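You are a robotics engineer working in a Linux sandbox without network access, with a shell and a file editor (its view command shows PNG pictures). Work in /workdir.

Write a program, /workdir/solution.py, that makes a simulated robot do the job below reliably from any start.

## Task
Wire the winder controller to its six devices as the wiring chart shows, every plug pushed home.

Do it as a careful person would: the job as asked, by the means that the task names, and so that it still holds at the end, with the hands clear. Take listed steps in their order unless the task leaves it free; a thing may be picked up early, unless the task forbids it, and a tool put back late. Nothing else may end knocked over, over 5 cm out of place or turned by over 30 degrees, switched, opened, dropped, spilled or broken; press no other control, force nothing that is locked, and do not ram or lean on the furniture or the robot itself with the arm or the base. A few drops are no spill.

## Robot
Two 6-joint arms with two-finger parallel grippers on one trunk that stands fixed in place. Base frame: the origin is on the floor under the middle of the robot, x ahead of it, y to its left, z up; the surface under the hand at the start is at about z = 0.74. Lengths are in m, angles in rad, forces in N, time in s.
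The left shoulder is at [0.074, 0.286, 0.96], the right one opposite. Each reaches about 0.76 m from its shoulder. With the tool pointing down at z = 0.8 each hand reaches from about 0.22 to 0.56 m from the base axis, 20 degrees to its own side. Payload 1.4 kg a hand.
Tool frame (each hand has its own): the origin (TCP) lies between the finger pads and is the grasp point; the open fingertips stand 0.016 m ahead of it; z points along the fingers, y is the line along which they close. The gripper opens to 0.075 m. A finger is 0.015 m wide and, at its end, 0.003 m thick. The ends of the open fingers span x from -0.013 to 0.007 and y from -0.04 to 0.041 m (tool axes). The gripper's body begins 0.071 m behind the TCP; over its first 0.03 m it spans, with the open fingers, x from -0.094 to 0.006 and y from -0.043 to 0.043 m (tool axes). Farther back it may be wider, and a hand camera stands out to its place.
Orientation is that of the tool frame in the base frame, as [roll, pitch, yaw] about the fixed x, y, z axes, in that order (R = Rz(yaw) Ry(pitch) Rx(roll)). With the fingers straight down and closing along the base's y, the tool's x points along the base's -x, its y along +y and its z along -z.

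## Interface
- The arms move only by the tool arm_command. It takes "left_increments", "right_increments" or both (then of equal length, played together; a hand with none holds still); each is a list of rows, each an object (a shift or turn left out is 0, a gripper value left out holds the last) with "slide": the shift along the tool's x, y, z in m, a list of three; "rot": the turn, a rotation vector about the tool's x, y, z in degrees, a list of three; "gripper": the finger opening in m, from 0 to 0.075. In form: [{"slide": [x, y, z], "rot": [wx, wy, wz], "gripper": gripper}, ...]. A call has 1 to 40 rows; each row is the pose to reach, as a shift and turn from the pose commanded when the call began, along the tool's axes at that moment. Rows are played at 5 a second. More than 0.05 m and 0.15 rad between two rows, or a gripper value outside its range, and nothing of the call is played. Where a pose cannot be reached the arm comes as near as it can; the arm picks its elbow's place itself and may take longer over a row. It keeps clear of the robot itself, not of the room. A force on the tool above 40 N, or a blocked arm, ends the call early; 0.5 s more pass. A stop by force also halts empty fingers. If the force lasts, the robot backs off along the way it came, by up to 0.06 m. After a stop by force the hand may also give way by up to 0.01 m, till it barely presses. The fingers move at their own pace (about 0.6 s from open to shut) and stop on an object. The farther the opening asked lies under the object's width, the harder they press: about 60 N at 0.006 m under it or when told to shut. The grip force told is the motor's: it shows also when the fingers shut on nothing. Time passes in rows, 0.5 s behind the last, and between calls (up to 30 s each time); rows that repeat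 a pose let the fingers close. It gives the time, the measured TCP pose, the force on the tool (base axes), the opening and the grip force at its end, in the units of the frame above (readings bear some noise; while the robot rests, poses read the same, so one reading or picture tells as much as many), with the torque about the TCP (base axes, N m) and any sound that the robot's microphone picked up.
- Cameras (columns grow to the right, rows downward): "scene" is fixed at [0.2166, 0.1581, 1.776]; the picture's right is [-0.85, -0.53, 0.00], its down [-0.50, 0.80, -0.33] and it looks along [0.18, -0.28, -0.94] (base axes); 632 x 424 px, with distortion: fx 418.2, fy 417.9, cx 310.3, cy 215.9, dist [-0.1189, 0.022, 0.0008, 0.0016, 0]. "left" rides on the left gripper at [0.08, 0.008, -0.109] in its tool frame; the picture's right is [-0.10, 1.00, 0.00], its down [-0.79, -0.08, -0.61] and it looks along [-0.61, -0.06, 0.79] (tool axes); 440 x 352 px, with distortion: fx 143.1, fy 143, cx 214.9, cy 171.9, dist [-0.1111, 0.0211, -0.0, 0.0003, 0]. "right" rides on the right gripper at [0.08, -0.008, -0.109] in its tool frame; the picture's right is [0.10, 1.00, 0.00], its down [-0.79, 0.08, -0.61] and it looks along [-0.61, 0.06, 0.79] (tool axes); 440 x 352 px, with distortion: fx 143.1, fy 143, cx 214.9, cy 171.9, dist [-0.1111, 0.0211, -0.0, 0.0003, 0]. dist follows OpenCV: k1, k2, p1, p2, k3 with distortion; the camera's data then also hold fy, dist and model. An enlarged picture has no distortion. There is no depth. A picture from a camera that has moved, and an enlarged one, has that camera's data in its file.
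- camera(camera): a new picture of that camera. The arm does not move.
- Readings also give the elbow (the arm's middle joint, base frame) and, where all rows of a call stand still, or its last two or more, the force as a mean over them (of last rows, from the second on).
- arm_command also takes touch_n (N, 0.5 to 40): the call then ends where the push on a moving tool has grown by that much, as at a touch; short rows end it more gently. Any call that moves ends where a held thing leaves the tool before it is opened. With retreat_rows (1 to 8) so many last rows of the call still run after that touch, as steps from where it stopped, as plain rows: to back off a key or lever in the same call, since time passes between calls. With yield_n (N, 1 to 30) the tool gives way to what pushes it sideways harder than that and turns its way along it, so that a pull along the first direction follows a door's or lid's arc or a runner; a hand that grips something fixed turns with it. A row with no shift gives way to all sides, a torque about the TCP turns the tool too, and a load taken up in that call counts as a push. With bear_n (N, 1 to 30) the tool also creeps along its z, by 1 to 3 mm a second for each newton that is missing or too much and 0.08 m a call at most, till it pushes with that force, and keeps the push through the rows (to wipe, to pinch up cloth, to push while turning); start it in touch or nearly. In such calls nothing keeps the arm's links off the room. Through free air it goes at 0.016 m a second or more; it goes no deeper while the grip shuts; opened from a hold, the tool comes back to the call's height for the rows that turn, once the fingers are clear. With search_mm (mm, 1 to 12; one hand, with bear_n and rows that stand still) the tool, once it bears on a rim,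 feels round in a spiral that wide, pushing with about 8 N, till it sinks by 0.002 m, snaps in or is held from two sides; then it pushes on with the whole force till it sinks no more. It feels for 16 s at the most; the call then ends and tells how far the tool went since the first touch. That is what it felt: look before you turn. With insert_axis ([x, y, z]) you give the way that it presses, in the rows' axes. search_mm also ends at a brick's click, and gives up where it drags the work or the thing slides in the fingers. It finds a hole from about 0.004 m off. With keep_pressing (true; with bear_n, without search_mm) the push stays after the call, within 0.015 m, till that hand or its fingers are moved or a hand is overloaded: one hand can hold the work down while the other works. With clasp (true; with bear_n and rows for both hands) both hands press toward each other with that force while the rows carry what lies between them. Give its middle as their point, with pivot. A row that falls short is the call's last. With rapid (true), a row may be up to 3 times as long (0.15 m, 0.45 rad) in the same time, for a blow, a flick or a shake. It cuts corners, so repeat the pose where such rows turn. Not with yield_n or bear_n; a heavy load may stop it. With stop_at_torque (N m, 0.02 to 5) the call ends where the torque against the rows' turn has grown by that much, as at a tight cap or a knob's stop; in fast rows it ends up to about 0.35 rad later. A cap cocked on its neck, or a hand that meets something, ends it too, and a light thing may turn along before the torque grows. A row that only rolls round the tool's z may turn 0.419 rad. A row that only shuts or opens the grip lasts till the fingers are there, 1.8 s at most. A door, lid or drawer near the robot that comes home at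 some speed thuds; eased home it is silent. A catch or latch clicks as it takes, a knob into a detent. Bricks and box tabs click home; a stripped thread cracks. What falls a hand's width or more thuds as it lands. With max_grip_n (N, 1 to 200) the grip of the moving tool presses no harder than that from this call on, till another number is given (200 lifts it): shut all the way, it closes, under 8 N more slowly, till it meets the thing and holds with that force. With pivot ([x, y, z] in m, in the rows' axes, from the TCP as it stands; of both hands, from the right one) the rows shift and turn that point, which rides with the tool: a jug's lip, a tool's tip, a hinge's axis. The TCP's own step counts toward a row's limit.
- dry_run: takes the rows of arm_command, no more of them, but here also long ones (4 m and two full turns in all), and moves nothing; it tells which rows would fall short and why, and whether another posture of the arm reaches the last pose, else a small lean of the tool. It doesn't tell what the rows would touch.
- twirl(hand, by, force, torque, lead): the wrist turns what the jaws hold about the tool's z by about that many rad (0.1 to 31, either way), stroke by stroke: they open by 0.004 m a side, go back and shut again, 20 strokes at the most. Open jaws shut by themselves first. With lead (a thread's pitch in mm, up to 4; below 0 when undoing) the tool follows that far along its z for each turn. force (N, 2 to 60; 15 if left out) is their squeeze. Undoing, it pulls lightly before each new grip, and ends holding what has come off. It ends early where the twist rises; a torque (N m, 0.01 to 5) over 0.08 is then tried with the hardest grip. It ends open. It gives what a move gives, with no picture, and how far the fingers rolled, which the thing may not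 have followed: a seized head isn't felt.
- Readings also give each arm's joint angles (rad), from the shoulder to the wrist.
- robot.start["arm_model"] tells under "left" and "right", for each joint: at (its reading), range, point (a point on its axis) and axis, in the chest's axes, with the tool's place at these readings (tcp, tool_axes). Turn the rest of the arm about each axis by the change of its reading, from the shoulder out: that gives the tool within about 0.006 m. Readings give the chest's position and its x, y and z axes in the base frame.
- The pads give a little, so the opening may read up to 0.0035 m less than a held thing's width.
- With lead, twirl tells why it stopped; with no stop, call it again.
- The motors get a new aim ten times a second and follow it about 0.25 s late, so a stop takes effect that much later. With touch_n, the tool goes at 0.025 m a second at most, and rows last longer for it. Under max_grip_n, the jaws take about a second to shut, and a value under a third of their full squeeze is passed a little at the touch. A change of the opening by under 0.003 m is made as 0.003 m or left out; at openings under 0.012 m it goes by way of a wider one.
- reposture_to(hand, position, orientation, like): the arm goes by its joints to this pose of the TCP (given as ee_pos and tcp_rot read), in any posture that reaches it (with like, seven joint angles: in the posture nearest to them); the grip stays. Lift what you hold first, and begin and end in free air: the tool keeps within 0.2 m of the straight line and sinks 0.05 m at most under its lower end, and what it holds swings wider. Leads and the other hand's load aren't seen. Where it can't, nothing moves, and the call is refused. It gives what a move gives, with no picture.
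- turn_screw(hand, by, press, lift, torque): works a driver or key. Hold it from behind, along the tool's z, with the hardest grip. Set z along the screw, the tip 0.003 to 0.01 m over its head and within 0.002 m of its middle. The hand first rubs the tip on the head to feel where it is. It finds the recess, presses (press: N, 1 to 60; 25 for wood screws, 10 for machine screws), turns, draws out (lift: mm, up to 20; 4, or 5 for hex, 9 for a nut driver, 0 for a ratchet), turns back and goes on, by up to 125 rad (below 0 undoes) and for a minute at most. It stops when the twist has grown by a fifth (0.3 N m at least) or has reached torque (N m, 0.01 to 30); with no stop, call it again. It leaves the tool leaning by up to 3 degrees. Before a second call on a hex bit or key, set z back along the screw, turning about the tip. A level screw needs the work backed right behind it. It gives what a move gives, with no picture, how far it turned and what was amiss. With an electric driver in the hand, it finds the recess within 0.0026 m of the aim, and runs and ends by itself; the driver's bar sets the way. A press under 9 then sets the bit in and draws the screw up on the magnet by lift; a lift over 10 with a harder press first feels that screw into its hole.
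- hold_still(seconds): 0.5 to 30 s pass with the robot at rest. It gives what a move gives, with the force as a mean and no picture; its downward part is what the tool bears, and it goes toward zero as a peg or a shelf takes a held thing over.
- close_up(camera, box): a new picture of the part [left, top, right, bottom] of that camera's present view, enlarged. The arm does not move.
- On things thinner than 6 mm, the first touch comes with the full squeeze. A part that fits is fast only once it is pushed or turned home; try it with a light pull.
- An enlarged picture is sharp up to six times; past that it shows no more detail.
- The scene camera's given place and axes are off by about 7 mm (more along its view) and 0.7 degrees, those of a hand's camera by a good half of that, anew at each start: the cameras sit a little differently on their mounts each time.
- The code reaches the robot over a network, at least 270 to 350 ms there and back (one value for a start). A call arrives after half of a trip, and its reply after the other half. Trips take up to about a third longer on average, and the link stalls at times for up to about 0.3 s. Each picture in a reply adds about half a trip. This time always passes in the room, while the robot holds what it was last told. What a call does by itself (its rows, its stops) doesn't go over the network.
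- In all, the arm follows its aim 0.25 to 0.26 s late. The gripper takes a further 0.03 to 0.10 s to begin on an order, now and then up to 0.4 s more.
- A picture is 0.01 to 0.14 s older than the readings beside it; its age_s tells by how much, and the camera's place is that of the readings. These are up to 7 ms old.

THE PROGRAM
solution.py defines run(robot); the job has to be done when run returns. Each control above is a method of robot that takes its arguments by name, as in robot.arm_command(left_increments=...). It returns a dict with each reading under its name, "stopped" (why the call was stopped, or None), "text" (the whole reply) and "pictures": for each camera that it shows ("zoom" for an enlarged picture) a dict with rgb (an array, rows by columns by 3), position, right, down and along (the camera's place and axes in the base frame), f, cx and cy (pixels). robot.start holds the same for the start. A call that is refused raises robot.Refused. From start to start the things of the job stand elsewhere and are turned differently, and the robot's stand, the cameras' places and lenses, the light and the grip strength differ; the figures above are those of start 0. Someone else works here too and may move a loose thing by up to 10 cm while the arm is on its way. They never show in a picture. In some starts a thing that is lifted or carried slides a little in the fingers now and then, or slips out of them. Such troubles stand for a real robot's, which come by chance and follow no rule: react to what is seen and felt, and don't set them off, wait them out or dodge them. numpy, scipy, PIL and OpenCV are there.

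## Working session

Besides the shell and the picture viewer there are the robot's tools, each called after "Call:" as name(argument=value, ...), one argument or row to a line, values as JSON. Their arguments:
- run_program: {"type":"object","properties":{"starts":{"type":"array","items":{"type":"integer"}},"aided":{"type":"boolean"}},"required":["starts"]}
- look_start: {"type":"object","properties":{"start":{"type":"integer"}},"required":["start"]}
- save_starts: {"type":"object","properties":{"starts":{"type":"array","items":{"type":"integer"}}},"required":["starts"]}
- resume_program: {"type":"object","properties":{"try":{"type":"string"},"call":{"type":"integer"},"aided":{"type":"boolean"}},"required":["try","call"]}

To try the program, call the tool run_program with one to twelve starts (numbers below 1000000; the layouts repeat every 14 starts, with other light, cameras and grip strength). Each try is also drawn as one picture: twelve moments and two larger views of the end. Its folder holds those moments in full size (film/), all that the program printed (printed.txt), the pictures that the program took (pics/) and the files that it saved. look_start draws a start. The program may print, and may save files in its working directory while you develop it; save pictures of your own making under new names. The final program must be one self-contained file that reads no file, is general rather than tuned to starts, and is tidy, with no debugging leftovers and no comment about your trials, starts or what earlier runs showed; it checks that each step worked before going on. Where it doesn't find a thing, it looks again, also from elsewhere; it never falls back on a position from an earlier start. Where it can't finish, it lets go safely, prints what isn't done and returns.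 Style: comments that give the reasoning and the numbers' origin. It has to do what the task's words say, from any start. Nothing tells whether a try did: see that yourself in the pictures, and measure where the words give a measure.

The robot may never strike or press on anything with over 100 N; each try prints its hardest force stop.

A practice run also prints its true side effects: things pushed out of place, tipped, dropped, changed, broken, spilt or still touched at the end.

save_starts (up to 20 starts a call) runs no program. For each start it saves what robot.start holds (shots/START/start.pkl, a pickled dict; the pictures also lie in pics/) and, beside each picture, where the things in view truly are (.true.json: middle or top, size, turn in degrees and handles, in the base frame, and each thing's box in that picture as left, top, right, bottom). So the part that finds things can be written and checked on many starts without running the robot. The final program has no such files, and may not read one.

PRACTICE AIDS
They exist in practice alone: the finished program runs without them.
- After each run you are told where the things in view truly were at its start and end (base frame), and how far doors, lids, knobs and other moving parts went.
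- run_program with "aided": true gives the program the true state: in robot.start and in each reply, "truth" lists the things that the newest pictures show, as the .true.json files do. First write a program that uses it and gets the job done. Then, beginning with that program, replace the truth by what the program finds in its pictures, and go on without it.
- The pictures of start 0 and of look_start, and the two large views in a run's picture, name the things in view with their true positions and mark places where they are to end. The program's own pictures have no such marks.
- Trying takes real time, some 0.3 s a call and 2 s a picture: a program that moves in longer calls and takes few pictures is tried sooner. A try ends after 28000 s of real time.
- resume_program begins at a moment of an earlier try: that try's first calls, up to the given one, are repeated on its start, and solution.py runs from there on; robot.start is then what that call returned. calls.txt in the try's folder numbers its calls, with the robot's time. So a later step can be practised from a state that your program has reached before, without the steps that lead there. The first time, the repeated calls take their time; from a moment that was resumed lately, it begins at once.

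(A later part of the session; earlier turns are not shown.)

```bash
cd /workdir && ls && wc -l src/* && cat src/10_base.py
```

```text
dev
pics
runs
shots
solution.py
src
start0
v
  228 src/10_base.py
  176 src/20_arm.py
   96 src/30_rings.py
  101 src/35_cell.py
  208 src/40_plugs.py
  131 src/50_space.py
  940 total
import itertools
import math

import cv2
import numpy as np
from scipy.ndimage import map_coordinates
from scipy.optimize import linear_sum_assignment
from scipy.spatial.transform import Rotation

rad = math.radians
AHEAD, ACROSS, UP = np.eye(3)

# ---- Sizes of the parts (m), measured in enlarged pictures -------------------------------
BENCH_Z = 0.74
SOCKET_Z = 0.782                                   # all sockets are level, 42 mm over the bench
# The three rows of sockets: how many, how far apart, and the radius of the ring printed round each.
ROW_COUNT = {"controller": 6, "left": 3, "right": 3}
ROW_PITCH = {"controller": 0.06, "left": 0.09, "right": 0.09}
RING_RADIUS = {"controller": 0.0132, "left": 0.0177, "right": 0.0177}
# A plug along its axis, from its middle: cone, coloured barrel, nut, pin.
TAIL, BARREL_REAR, BARREL_FRONT, NUT_FRONT, PIN_TIP = -0.028, -0.018, 0.008, 0.016, 0.028
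CORD_RADIUS, CONE_RADII, BARREL_RADIUS, NUT_RADIUS, PIN_RADIUS = 0.0022, (0.0035, 0.006), 0.008, 0.0087, 0.0049
CORD_LENGTH = 0.41
LYING_Z = BENCH_Z + 0.0083                         # axis of a plug that lies on its nut's flat
# Sections of a finger in the tool frame: z, front x, rear x, thickness.
FINGER = np.array([[16, -6, 4, 3], [4, -15, 6, 5], [-10, -28, 7, 9], [-35, -51, 7, 25], [-50, -80, 7, 33],
                   [-62, -94, 7, 38]]) / 1000
APEX_SPREAD = 0.0034                               # the fingers' apexes are this much farther apart than the opening
FULL_OPEN = 0.075


class Trouble(Exception):
    """A step did not work; the message says which."""


# ---- Geometry: these work on single vectors and 4 x 4 poses, and on arrays of them -----------
def norm(v):
    return np.linalg.norm(v, axis=-1)


def unit(v):
    return v / norm(v)[..., None]


def dot(a, b):
    return (a * b).sum(-1)


def apply(rotation, v):
    return (rotation @ np.asarray(v)[..., None])[..., 0]


def turn(axis, angle=1.0):
    """Rotation matrix for a turn about the axis by its length times the angle."""
    vector = np.asarray(angle, float)[..., None] * axis
    return Rotation.from_rotvec(vector.reshape(-1, 3)).as_matrix().reshape(*vector.shape, 3)


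def turn_vector(matrix):
    return Rotation.from_matrix(matrix).as_rotvec()


def wrap(angle):
    return (angle + math.pi) % (2 * math.pi) - math.pi


def level(heading):
    return np.stack([np.cos(heading), np.sin(heading), np.zeros_like(heading)], -1)


def heading_of(v):
    return np.arctan2(v[..., 1], v[..., 0])


def angle_about(axis, a, b):
    """The turn about the axis that brings a in line with b."""
    return np.arctan2(dot(axis, np.cross(a, b)), dot(a, b) - dot(a, axis) * dot(b, axis))


def pose(rotation, position):
    t = np.zeros(np.broadcast_shapes(np.shape(rotation)[:-2], np.shape(position)[:-1]) + (4, 4))
    t[..., :3, :3], t[..., :3, 3], t[..., 3, 3] = rotation, position, 1
    return t


def inverse(t):
    back = np.swapaxes(t[..., :3, :3], -1, -2)
    return pose(back, -apply(back, t[..., :3, 3]))


def carry(t, points):
    return apply(t[..., :3, :3], points) + t[..., :3, 3]


def shifted(t, shift):
    return pose(t[..., :3, :3], t[..., :3, 3] + shift)


def between(a, b, share):
    rotation = turn(turn_vector(b[:3, :3] @ a[:3, :3].T), share) @ a[:3, :3]
    return pose(rotation, a[:3, 3] + np.multiply.outer(share, b[:3, 3] - a[:3, 3]))


def gap(a, b):
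    """Distance and angle between two poses."""
    return norm(a[:3, 3] - b[:3, 3]), norm(turn_vector(a[:3, :3] @ b[:3, :3].T))


def frame(middle, axis):
    """The frame of a plug or socket: x along its axis, y level."""
    across = unit(np.cross(UP, axis))
    return pose(np.stack([axis, across, np.cross(axis, across)], -1), middle)


def tool_axes(heading, tilt):
    """Fingers down and tilted forward along the heading, the camera behind them."""
    return turn(UP, heading) @ turn(ACROSS, math.pi - np.asarray(tilt))


def fit_numbers(misfits, numbers, rounds=8):
    """Gauss-Newton on misfits that are 1 at their usual size; those beyond 2 count less and less."""
    for k in range(rounds):
        now = misfits(numbers)
        slopes = np.column_stack([misfits(numbers + 1e-6 * change) - now for change in np.eye(len(numbers))]) / 1e-6
        weight = (1 + (now / 2) ** 2) ** (-0.5 if k else 0.0)
        numbers = numbers - np.linalg.solve((slopes.T * weight) @ slopes + np.eye(len(numbers)), (slopes.T * weight) @ now)
    return numbers


class Chain:
    """An arm's kinematics: a base turn, three parallel pitch joints and two wrist joints that cross."""
    JOINTS = [0, 1, 3, 4, 5, 6]                    # the third of the seven readings is a dummy

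    def __init__(self, start, side):
        model = start["arm_model"][side]
        chest = pose(np.array(start["chest axes"]).T, start["chest position"])
        self.zero, self.limits, point, axis = (np.array(model[key])[self.JOINTS]
                                               for key in ("at", "range", "point", "axis"))
        self.point, self.axis = carry(chest, point), unit(apply(chest[:3, :3], axis))
        self.tool = chest @ pose(Rotation.from_matrix(np.array(model["tool_axes"]).T).as_matrix(), model["tcp"])
        self.wrist = self.point[4] + self.axis[4] * dot(self.point[5] - self.point[4], self.axis[4])
        self.wrist_in_tool = carry(inverse(self.tool), self.wrist)

    def forward(self, joints):
        rotations = turn(self.axis, joints - self.zero)
        links = pose(rotations, self.point - apply(rotations, self.point))
        tool = self.tool
        for k in range(5, -1, -1):
            tool = links[..., k, :, :] @ tool
        return tool

    def levers(self, joints):
        """How far (m) the hand's weight, 0.1 m up the gripper, hangs out from each joint's axis."""
        heights = carry(self.forward(joints[..., None, :] + 1e-4 * np.eye(7, 6)), [-0.04, 0.0, -0.1])[..., 2]
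        return (heights[..., :6] - heights[..., 6:]) / 1e-4

    def solve(self, tool):
        """Joint angles for a tool pose, and the elbow's bend (below 0: out of reach)."""
        axis, point, pitch = self.axis, self.point, self.axis[1]
        wrist = carry(tool, self.wrist_in_tool)
        base = angle_about(axis[0], self.wrist - point[0], wrist - point[0])
        undo = turn(axis[0], -base)
        rest = undo @ tool[..., :3, :3] @ self.tool[:3, :3].T
        # The wrist's swing alone takes the last axis out of the arm's plane.
        swing = np.arcsin(np.clip(dot(pitch, rest @ axis[5]), -1, 1)) - math.asin(pitch @ axis[5])
        swing = swing * np.sign(np.linalg.det([pitch, axis[4], axis[5]]))
        swung = turn(axis[4], swing)
        total = angle_about(pitch, swung @ axis[5], rest @ axis[5])
        pitched = turn(pitch, total)
        spin = angle_about(axis[5], axis[4], np.swapaxes(pitched @ swung, -1, -2) @ rest @ axis[4])
        # Upper arm and forearm make a triangle with the line from the shoulder to the fourth joint.
        line = apply(undo, wrist - point[0]) + point[0] - pitched @ (self.wrist - point[3]) - point[1]
        upper, fore = point[2] - point[1], point[3] - point[2]
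        cosine = (dot(line, line) - upper @ upper - fore @ fore) / (2 * norm(upper) * norm(fore))
        bend = np.arccos(np.clip(cosine, -1, 1))
        elbow = bend - angle_about(pitch, upper, fore)
        shoulder = angle_about(pitch, upper + turn(pitch, elbow) @ fore, line)
        joints = self.zero + np.stack([base, shoulder, elbow, wrap(total - shoulder - elbow), swing, spin], -1)
        joints[..., 5] = wrap(joints[..., 5])
        return joints, np.where(cosine < 1, bend, 1 - cosine)


class View:
    """A picture, with the camera's pose (axes: right, down, along) in the base frame."""

    def __init__(self, picture):
        self.rgb = picture["rgb"].astype(np.float32)
        self.f = picture["f"]
        self.centre = np.array([picture["cx"], picture["cy"]])
        self.dist = np.array(picture.get("dist", np.zeros(5)), float)
        axes = np.column_stack([picture[key] for key in ("right", "down", "along")])
        self.camera = pose(Rotation.from_matrix(axes).as_matrix(), picture["position"])

    @property
    def eye(self):
        return self.camera[:3, 3]

    def project(self, points):
        local = (np.asarray(points) - self.eye) @ self.camera[:3, :3]
        flat = local[..., :2] / np.maximum(local[..., 2:], 1e-3)
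        square = (flat ** 2).sum(-1, keepdims=True)
        return self.centre + self.f * flat * (1 + self.dist[0] * square + self.dist[1] * square ** 2)

    def rays(self, pixels):
        """Lines of sight in the camera's own axes (for enlarged pictures, which have no distortion)."""
        flat = (np.asarray(pixels, float) - self.centre) / self.f
        return unit(np.concatenate([flat, np.ones_like(flat[..., :1])], -1))

    def on_level(self, pixels, height):
        rays = self.rays(pixels) @ self.camera[:3, :3].T
        return self.eye + rays * (height - self.eye[2]) / np.minimum(rays[..., 2:], -1e-3)

    def inside(self, pixels, margin=0):
        size = np.array(self.rgb.shape[1::-1])
        return ((pixels >= margin) & (pixels <= size - 1 - margin)).all(-1)

    def pixel_size(self, point):
        return norm(point - self.eye) / self.f


def sample(image, pixels):
    """Bilinear values of a grey or colour image."""
    where = [pixels[..., 1], pixels[..., 0]]
    if image.ndim == 2:
        return map_coordinates(image, where, order=1, mode="nearest")
    return np.stack([sample(image[..., k], pixels) for k in range(image.shape[2])], -1)
```

```bash
cd /workdir && cat src/20_arm.py
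```

```text
# ---- The arms ----------------------------------------------------------------------------
# How far (rad) friction lets each motor trail its command, from slow strokes to and fro.
JOINT_LAG = np.array([0.004, 0.013, 0.010, 0.008, 0.008, 0.008])
# How far a joint trails its motor, from pictures of the same pose; gravity takes up the play of the others.
GEAR_PLAY = np.array([0.0025, 0.0005, 0.0, 0.0, 0.0015, 0.001])
# What the readings miss, with its usual size and spread: each joint's offset (rad) and sag (rad per m of lever),
# then the turn (rad) and shift (m) of the shoulder's seat, and of the camera's.
USUAL_ERROR = np.r_[np.zeros(6), 0, 0.028, 0.025, 0.08, 0.08, 0, 0, -0.02, 0, np.zeros(9)]
ERROR_SPREAD = np.r_[0.01, 0.012, 0.02, 0.04, 0.04, 0.06, 1e-3, 0.015, 0.03, 0.035, 0.08, 1e-3,
                     0.007, 0.007, 1e-3, [0.005] * 3, [0.005] * 3, [0.004] * 3]


def finger_sections(opening):
    """Corners of the fingers' sections in the tool frame: finger, section, corner, xyz."""
    return np.array([[[[x, side * (opening / 2 + y), z] for x in (front, rear) for y in (0, thick)]
                      for z, front, rear, thick in FINGER] for side in (1, -1)])


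def finger_apexes(opening):
    """The corners of the two fingertips that the hand camera sees."""
    return np.array([[FINGER[0, 2], side * (opening + APEX_SPREAD) / 2, FINGER[0, 0]] for side in (1, -1)])


class Arm:
    """One arm. Poses given to it and by it are true ones: the readings with the calibration applied."""

    def __init__(self, robot, side):
        self.robot, self.side = robot, side
        self.sign = 1 if side == "left" else -1
        self.chain = Chain(robot.start, side)
        self.note(robot.start)
        self.take_error(USUAL_ERROR)
        self.lens = View(robot.start["pictures"][side])
        self.mount = inverse(self.reading) @ self.lens.camera
        self.command = self.reading.copy()         # rows count from the commanded pose, so it is tracked
        self.going = np.zeros(6)                   # which way each joint moved last, -1 to 1
        self.parked = False

    def take_error(self, error):
        self.error, self.offsets, self.sag = error, error[:6], error[6:12]
        shoulder = self.chain.point[0]
        self.base_error = pose(turn(error[12:15]), shoulder - turn(error[12:15]) @ shoulder + error[15:18])
        self.mount_error = pose(turn(error[18:21]), error[21:])

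    def note(self, reply):
        side = self.side
        self.reply = reply
        self.reading = pose(Rotation.from_euler("xyz", reply[side + "_tcp_rot"]).as_matrix(), reply[side + "_ee_pos"])
        self.joints = np.array(reply[side + "_joint angles"])[Chain.JOINTS]
        self.force = np.array(reply[side + "_wrist_force"])
        self.width = reply[side + "_gripper_width"]

    def nudge(self, joints, change):
        """What a small change of the joint angles does to a pose in the base frame."""
        return self.chain.forward(joints + change) @ inverse(self.chain.forward(joints))

    def corrected(self, stated, joints, going, levers):
        return self.base_error @ self.nudge(joints, self.offsets - GEAR_PLAY * going - self.sag * levers) @ stated

    @property
    def tool(self):
        return self.corrected(self.reading, self.joints, self.going, self.chain.levers(self.joints))

    @property
    def camera_in_tool(self):
        return self.mount @ self.mount_error

    def solve(self, tool):
        """The motors' angles for a true pose."""
        joints = self.chain.solve(inverse(self.base_error) @ tool)[0] - self.offsets
        return joints + self.sag * self.chain.levers(joints + self.sag * self.chain.levers(joints))

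    def reached(self, joints):
        """The true pose for the motors' angles."""
        return self.base_error @ self.chain.forward(joints + self.offsets - self.sag * self.chain.levers(joints))

    def room(self, tool):
        """How far (rad) the tightest joint is from its limit at a true pose; below 0: no reach."""
        joints, bend = self.chain.solve(inverse(self.base_error) @ tool)
        low, high = self.chain.limits.T + self.offsets
        # An elbow that is nearly straight cannot push along the arm, so it counts as a limit too.
        return np.minimum(np.minimum(joints - low, high - joints).min(-1), bend - 0.25)

    def rows_to(self, commands, opening=None):
        back = inverse(self.command)
        rows = [{"slide": (back @ t)[:3, 3].tolist(), "rot": np.degrees(turn_vector((back @ t)[:3, :3])).tolist()}
                for t in commands]
        return rows if opening is None else [dict(row, gripper=opening) for row in rows]

    def play(self, commands, opening=None, **options):
        """Plays commanded poses, a row each; tells whether all of them were played."""
        self.parked = False
        for first in range(0, len(commands), 40):
            part = commands[first:first + 40]
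            self.note(self.robot.arm_command(**{self.side + "_increments": self.rows_to(part, opening)}, **options))
            self.command = part[-1]
            if self.reply["stopped"] or "bear_n" in options:
                self.going = np.zeros(6)
                self.command = self.reading.copy()
                return not self.reply["stopped"]
        return True

    def path(self, tools, step, by_joints=False):
        """The motors' angles, a row each, through true poses on straight lines or by the joints."""
        rows = []
        for start, goal in zip([self.tool, *tools], tools):
            distance, angle = gap(start, goal)
            count = max(1, math.ceil(max(distance / step, angle / 0.11)))
            rows.append(np.linspace(self.solve(start), self.solve(goal), count + 1)[1:] if by_joints
                        else self.solve(between(start, goal, np.arange(1, count + 1) / count)))
        return np.concatenate(rows)

    def run(self, path, opening=None, **options):
        """Plays a path, leading each joint by its friction's lag and its play."""
        led = []
        for before, aim in zip([self.solve(self.tool), *path], path):
            # A joint that is to move by 3 mrad or more must be led by the whole lag.
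            self.going = np.clip(self.going + (aim - before) / 0.0015, -1, 1)
            led.append(np.clip(aim + self.going * (JOINT_LAG + GEAR_PLAY), *self.chain.limits.T))
        return self.play(self.within_limits(self.chain.forward(np.array(led))), opening, **options)

    def follow(self, tools, opening=None, step=0.03, **options):
        return self.run(self.path(tools, step), opening, **options)

    def within_limits(self, commands):
        """Splits rows that would be longer than the 0.05 m and 0.15 rad allowed."""
        rows = [self.command]
        for command in commands:
            distance, angle = gap(rows[-1], command)
            count = max(1, math.ceil(max(distance / 0.049, angle / 0.147)))
            rows += list(between(rows[-1], command, np.arange(1, count + 1) / count))
        return rows[1:]

    def resync(self, share=0.5):
        """In free air the command is the reading plus the lag; this keeps the tracked one from drifting."""
        self.command = between(self.command, self.nudge(self.joints, self.going * JOINT_LAG) @ self.reading, share)

    def grip(self, opening):
        self.play([self.command], opening)

    def look(self, point, zoom):
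        """An enlarged picture round a point given in the base frame."""
        self.lens.camera = self.tool @ self.camera_in_tool
        size = np.array(self.lens.rgb.shape[1::-1], float)
        half = size / zoom / 2
        middle = np.clip(self.lens.project(point), half, size - half)
        reply = self.robot.close_up(camera=self.side, box=[float(v) for v in (*(middle - half), *(middle + half))])
        view = View(reply["pictures"]["zoom"])
        view.arm, view.width = self, self.width
        view.state = view.camera, self.joints, self.going, self.chain.levers(self.joints)
        self.place(view)
        return view

    def place(self, view):
        """Gives a view of this arm the camera's and the tool's true poses, by the present calibration."""
        view.camera = self.corrected(*view.state) @ self.mount_error
        view.tool = view.camera @ inverse(self.camera_in_tool)

    def viewpoint(self, point, heading, slant, distance):
        """A tool pose that has the point in the part of the picture that the fingers leave free.

        The camera looks at it along the heading, slanted from the vertical. The free part reaches from
        19 degrees behind the fingers' direction to 33 ahead of it. Other headings and slants are tried in turn.
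        """
        options = [(abs(swing) + abs(more) + abs(ahead - 12) / 2, swing, more, ahead)
                   for swing in range(-60, 61, 15) for more in (-10, 0, 10, 20) for ahead in (2, 12, 20)]
        for _, swing, more, ahead in sorted(options):
            way, angle = heading + rad(swing), slant + rad(more)
            eye = point + distance * (math.cos(angle) * UP - math.sin(angle) * level(way))
            axes = tool_axes(way, angle - rad(ahead))
            tool = pose(axes, eye - axes @ self.mount[:3, 3])
            if self.room(tool) > 0.1 and tool[2, 3] > BENCH_Z + 0.125:
                return tool
        return None
```

```bash
cd /workdir && cat src/30_rings.py src/35_cell.py
```

```text
# ---- Sockets -----------------------------------------------------------------------------
CIRCLE = np.linspace(0, 2 * math.pi, 48, endpoint=False)


def ellipse_points(ellipse, scale):
    """Points round an OpenCV ellipse; scale may be an array, which adds a first axis."""
    middle, (a, b), angle = ellipse
    spokes = np.column_stack([a / 2 * np.cos(CIRCLE), b / 2 * np.sin(CIRCLE)]) @ turn(UP, rad(angle))[:2, :2].T
    return middle + np.multiply.outer(scale, spokes)


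def ellipse_misfit(ellipse, points):
    middle, (a, b), angle = ellipse
    local = (points - middle) @ turn(UP, rad(angle))[:2, :2]
    return np.abs(np.hypot(local[:, 0] * 2 / a, local[:, 1] * 2 / b) - 1)


def ring_kind(grey, ellipse):
    """+1 for a controller's ring, -1 for a device's, else 0.

    The controller's is dark from 0.70 of its radius outward, on a light panel and round a dark hole.
    A device's is light from 0.52 of its radius outward, on a darker face and round a dark middle.
    """
    hole, middle, inner, band, outer, rim, round_about = sample(
        grey, ellipse_points(ellipse, np.array([0.3, 0.43, 0.58, 0.76, 0.85, 1.09, 1.17])))
    if (np.mean(round_about > 1.4 * outer + 5) > 0.9 and np.mean(inner > 1.2 * outer + 5) > 0.85
            and np.median(hole) < 0.8 * np.median(inner)):
        return 1
    if (np.mean(band > 1.1 * rim + 5) > 0.8 and np.mean(band > 1.2 * middle + 5) > 0.9
            and np.median(inner) > 0.75 * np.median(band) and np.median(band) > 60):
        return -1
    return 0


def circle_pose(rays):
    """Middle and the two possible normals of the unit circle on whose cone the rays lie."""
    mean = unit(rays.mean(0))
    across = unit(np.cross(mean, ACROSS))
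    axes = np.array([across, np.cross(mean, across), mean])
    local = rays @ axes.T
    size = local[:, 0].std()
    x, y = local[:, 0] / local[:, 2] / size, local[:, 1] / local[:, 2] / size
    a, b, c, d, e, f = np.linalg.svd(np.column_stack([x * x, x * y, y * y, x, y, np.ones_like(x)]))[2][-1]
    cone = np.array([[a, b / 2, d / 2 * size], [b / 2, c, e / 2 * size], [d / 2 * size, e / 2 * size, f * size ** 2]])
    (low, mid, high), vectors = np.linalg.eigh(cone * np.sign(a))
    if not low < 0 < mid:
        return []
    along, wide = vectors[:, 0] * np.sign(vectors[2, 0]), vectors[:, 2]
    g, h = math.sqrt((high - mid) / (high - low)), math.sqrt((mid - low) / (high - low))
    return [((s * g * low * wide + h * high * along) @ axes / math.sqrt(-high * low), (s * g * wide + h * along) @ axes)
            for s in (1, -1)]


def find_rings(view):
    """Whole socket rings in a picture: (row, middle, inward normal), the last two in the camera's axes."""
    # The blue channel parts the white rings from the yellow device too.
    grey = cv2.GaussianBlur(view.rgb @ np.float32([0.2, 0.2, 0.6]), (0, 0), 0.7)
    found = []
    for threshold in range(25, 215, 12):
        for contour in cv2.findContours((grey > threshold).astype(np.uint8), cv2.RETR_LIST, cv2.CHAIN_APPROX_NONE)[0]:
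            if 28 < len(contour) < 1000:
                ellipse = cv2.fitEllipse(contour)
                short, long = sorted(ellipse[1])
                if short > max(9, 0.35 * long) and \
                        ellipse_misfit(ellipse, contour[:, 0]).max() * short / 2 < 1 + 0.02 * short:
                    found.append((ring_kind(grey, ellipse), ellipse))
    rings, taken = [], []
    # The light inside of a controller's ring looks like a device's ring, so the controller's come first.
    for kind, ellipse in sorted((item for item in found if item[0]), key=lambda item: -item[0]):
        if any(math.dist(ellipse[0], other) < min(ellipse[1]) / 2 for other in taken):
            continue
        taken.append(ellipse[0])
        for _ in range(2):
            spokes = ellipse_points(ellipse, np.linspace(0.84, 1.16, 33))
            slope = kind * np.gradient(sample(grey, spokes), axis=0)
            weight = np.maximum(slope - 0.5 * slope.max(0), 0)[..., None] + 1e-9
            edge = (spokes * weight).sum(0) / weight.sum(0)
            keep = np.ones(len(edge), bool)
            for _ in range(3):
                ellipse = cv2.fitEllipse(edge[keep].astype(np.float32))
                misfit = ellipse_misfit(ellipse, edge)
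                keep = misfit < max(3 * np.median(misfit), 0.005)
        poses = circle_pose(view.rays(edge[keep]))
        if not poses or not view.inside(edge, 2).all():
            continue
        # Sockets are level, which settles the normal; where it points tells the row.
        middle, normal = min(poses, key=lambda item: abs(view.camera[2, :3] @ item[1]))
        inward = view.camera[:3, :3] @ normal
        row = "controller" if inward[0] > 0.8 else "left" if inward[1] > 0.8 else "right" if inward[1] < -0.8 else None
        if row and (kind > 0) == (row == "controller") and abs(inward[2]) < 0.25:
            middle = middle * RING_RADIUS[row]
            if abs(carry(view.camera, middle)[2] - SOCKET_Z) < 0.045:
                rings.append((row, middle, normal))
    return rings


def find_apexes(views):
    """Lines of sight to the two fingertips, from pictures of them before different backgrounds."""
    view = views[0]
    light = np.max([cv2.GaussianBlur(other.rgb.max(2), (0, 0), 0.8) for other in views], 0)
    apexes = carry(view.tool, finger_apexes(view.width))
    millimetre = 0.001 / view.pixel_size(apexes[0])
    # The fingers are the dark things that come in from the picture's lower edge.
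    finger, background = np.percentile(light, [5, 60])
    dark = cv2.morphologyEx((light < finger + 0.25 * (background - finger)).astype(np.uint8), cv2.MORPH_OPEN,
                            np.ones((3, 3)))
    labels = cv2.connectedComponents(dark)[1]
    rows, columns = np.nonzero(np.isin(labels, labels[-1]) & (dark > 0))
    pixels = []
    for column, row in view.project(apexes):
        near = np.hypot(columns - column, rows - row) < 15 * millimetre
        if not near.any():
            return None
        end = near & (rows < rows[near].min() + 1.5 * millimetre)
        pixels.append([columns[end].mean(), rows[near].min() - 0.5])
    return view.rays(pixels)


class Cell:
    """The twelve sockets, fitted together with both arms' errors to all rings seen.

    A row of sockets is a straight level line, given by its middle's x and y and its inward heading, and by
    how much blur changes its rings' size.
    """

    def __init__(self, arms):
        self.arms = arms
        self.rows, self.views, self.apexes = {}, [], {}

    def row_frame(self, row):
        x, y, heading, _ = self.rows[row]
        return pose(turn(UP, heading), [x, y, SOCKET_Z])

    def sockets(self, row):
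        """Socket frames (x inward) from left to right, as one faces them."""
        places = ((ROW_COUNT[row] - 1) / 2 - np.arange(ROW_COUNT[row])) * ROW_PITCH[row]
        return self.row_frame(row) @ pose(np.eye(3), np.outer(places, ACROSS))

    def add(self, view):
        """Takes in the rings of a view; tells the rows that it shows whole."""
        view.rings, whole = find_rings(view), []
        for row, count in ROW_COUNT.items():
            rings = [ring for ring in view.rings if ring[0] == row]
            if len(rings) == count:
                whole.append(row)
                middle, normal = np.mean([ring[1:] for ring in rings], 0)
                self.rows.setdefault(row, [*carry(view.camera, middle)[:2], heading_of(view.camera[:3, :3] @ normal), 0])
        self.views.append(view)
        return whole

    def sightings(self, arm, partial):
        """(view, row, socket, middle, normal) for each ring whose socket is certain."""
        found = []
        for view in (view for view in self.views if view.arm is arm):
            for row in self.rows:
                sockets = self.sockets(row)
                rings = sorted((ring for ring in view.rings if ring[0] == row),
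                               key=lambda ring: -carry(view.camera, ring[1]) @ sockets[0, :3, 1])
                for k, (_, middle, normal) in enumerate(rings):
                    distances = norm(sockets[:, :3, 3] - carry(view.camera, middle))
                    if len(rings) == len(sockets):
                        found.append((view, row, k, middle, normal))
                    elif partial and distances.min() < 0.02:
                        found.append((view, row, distances.argmin(), middle, normal))
        return found

    def misfits(self, numbers, seen):
        """Takes the numbers on. The unit is a usual misfit: 0.5 mm across the line of sight, 2 mm along it, 2 degrees."""
        *errors, rows = np.split(numbers, len(USUAL_ERROR) * np.arange(1, len(self.arms) + 1))
        self.rows = dict(zip(self.rows, rows.reshape(-1, 4)))
        for arm, error in zip(self.arms, errors):
            arm.take_error(error)
        frames = {row: self.sockets(row) for row in self.rows}
        parts = [(error - USUAL_ERROR) / ERROR_SPREAD for error in errors]
        parts.append(np.array([row[3] for row in self.rows.values()]) / 0.01)
        for arm, (*state, rows, sockets, middles, normals) in seen.items():
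            cameras = arm.corrected(*state) @ arm.mount_error
            local = inverse(cameras) @ [frames[row][k] for row, k in zip(rows, sockets)]
            miss, sight = local[:, :3, 3] - middles * [[1 + self.rows[row][3]] for row in rows], unit(middles)
            parts += [(miss - 0.75 * sight * dot(sight, miss)[:, None]) / 0.0005, np.cross(local[:, :3, 0], normals) / rad(2)]
        for arm, (apexes, rays) in self.apexes.items():
            parts.append((unit(carry(inverse(arm.camera_in_tool), apexes)) - rays) / 0.001)
        return np.concatenate([part.ravel() for part in parts])

    def fit(self):
        """Whole rows first, as they need no calibration to be told apart; then all rings. Gives the rms misfit."""
        for partial in (False, True):
            seen = {arm: [np.array(column) for column in zip(*((*view.state, *rest) for view, *rest in found))]
                    for arm in self.arms if (found := self.sightings(arm, partial))}
            numbers = fit_numbers(lambda numbers: self.misfits(numbers, seen),
                                  np.concatenate([*(arm.error for arm in self.arms), *self.rows.values()]), 5)
            misfits = self.misfits(numbers, seen)
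            for view in self.views:
                view.arm.place(view)
        return float(np.sqrt(np.mean(misfits ** 2)))
```

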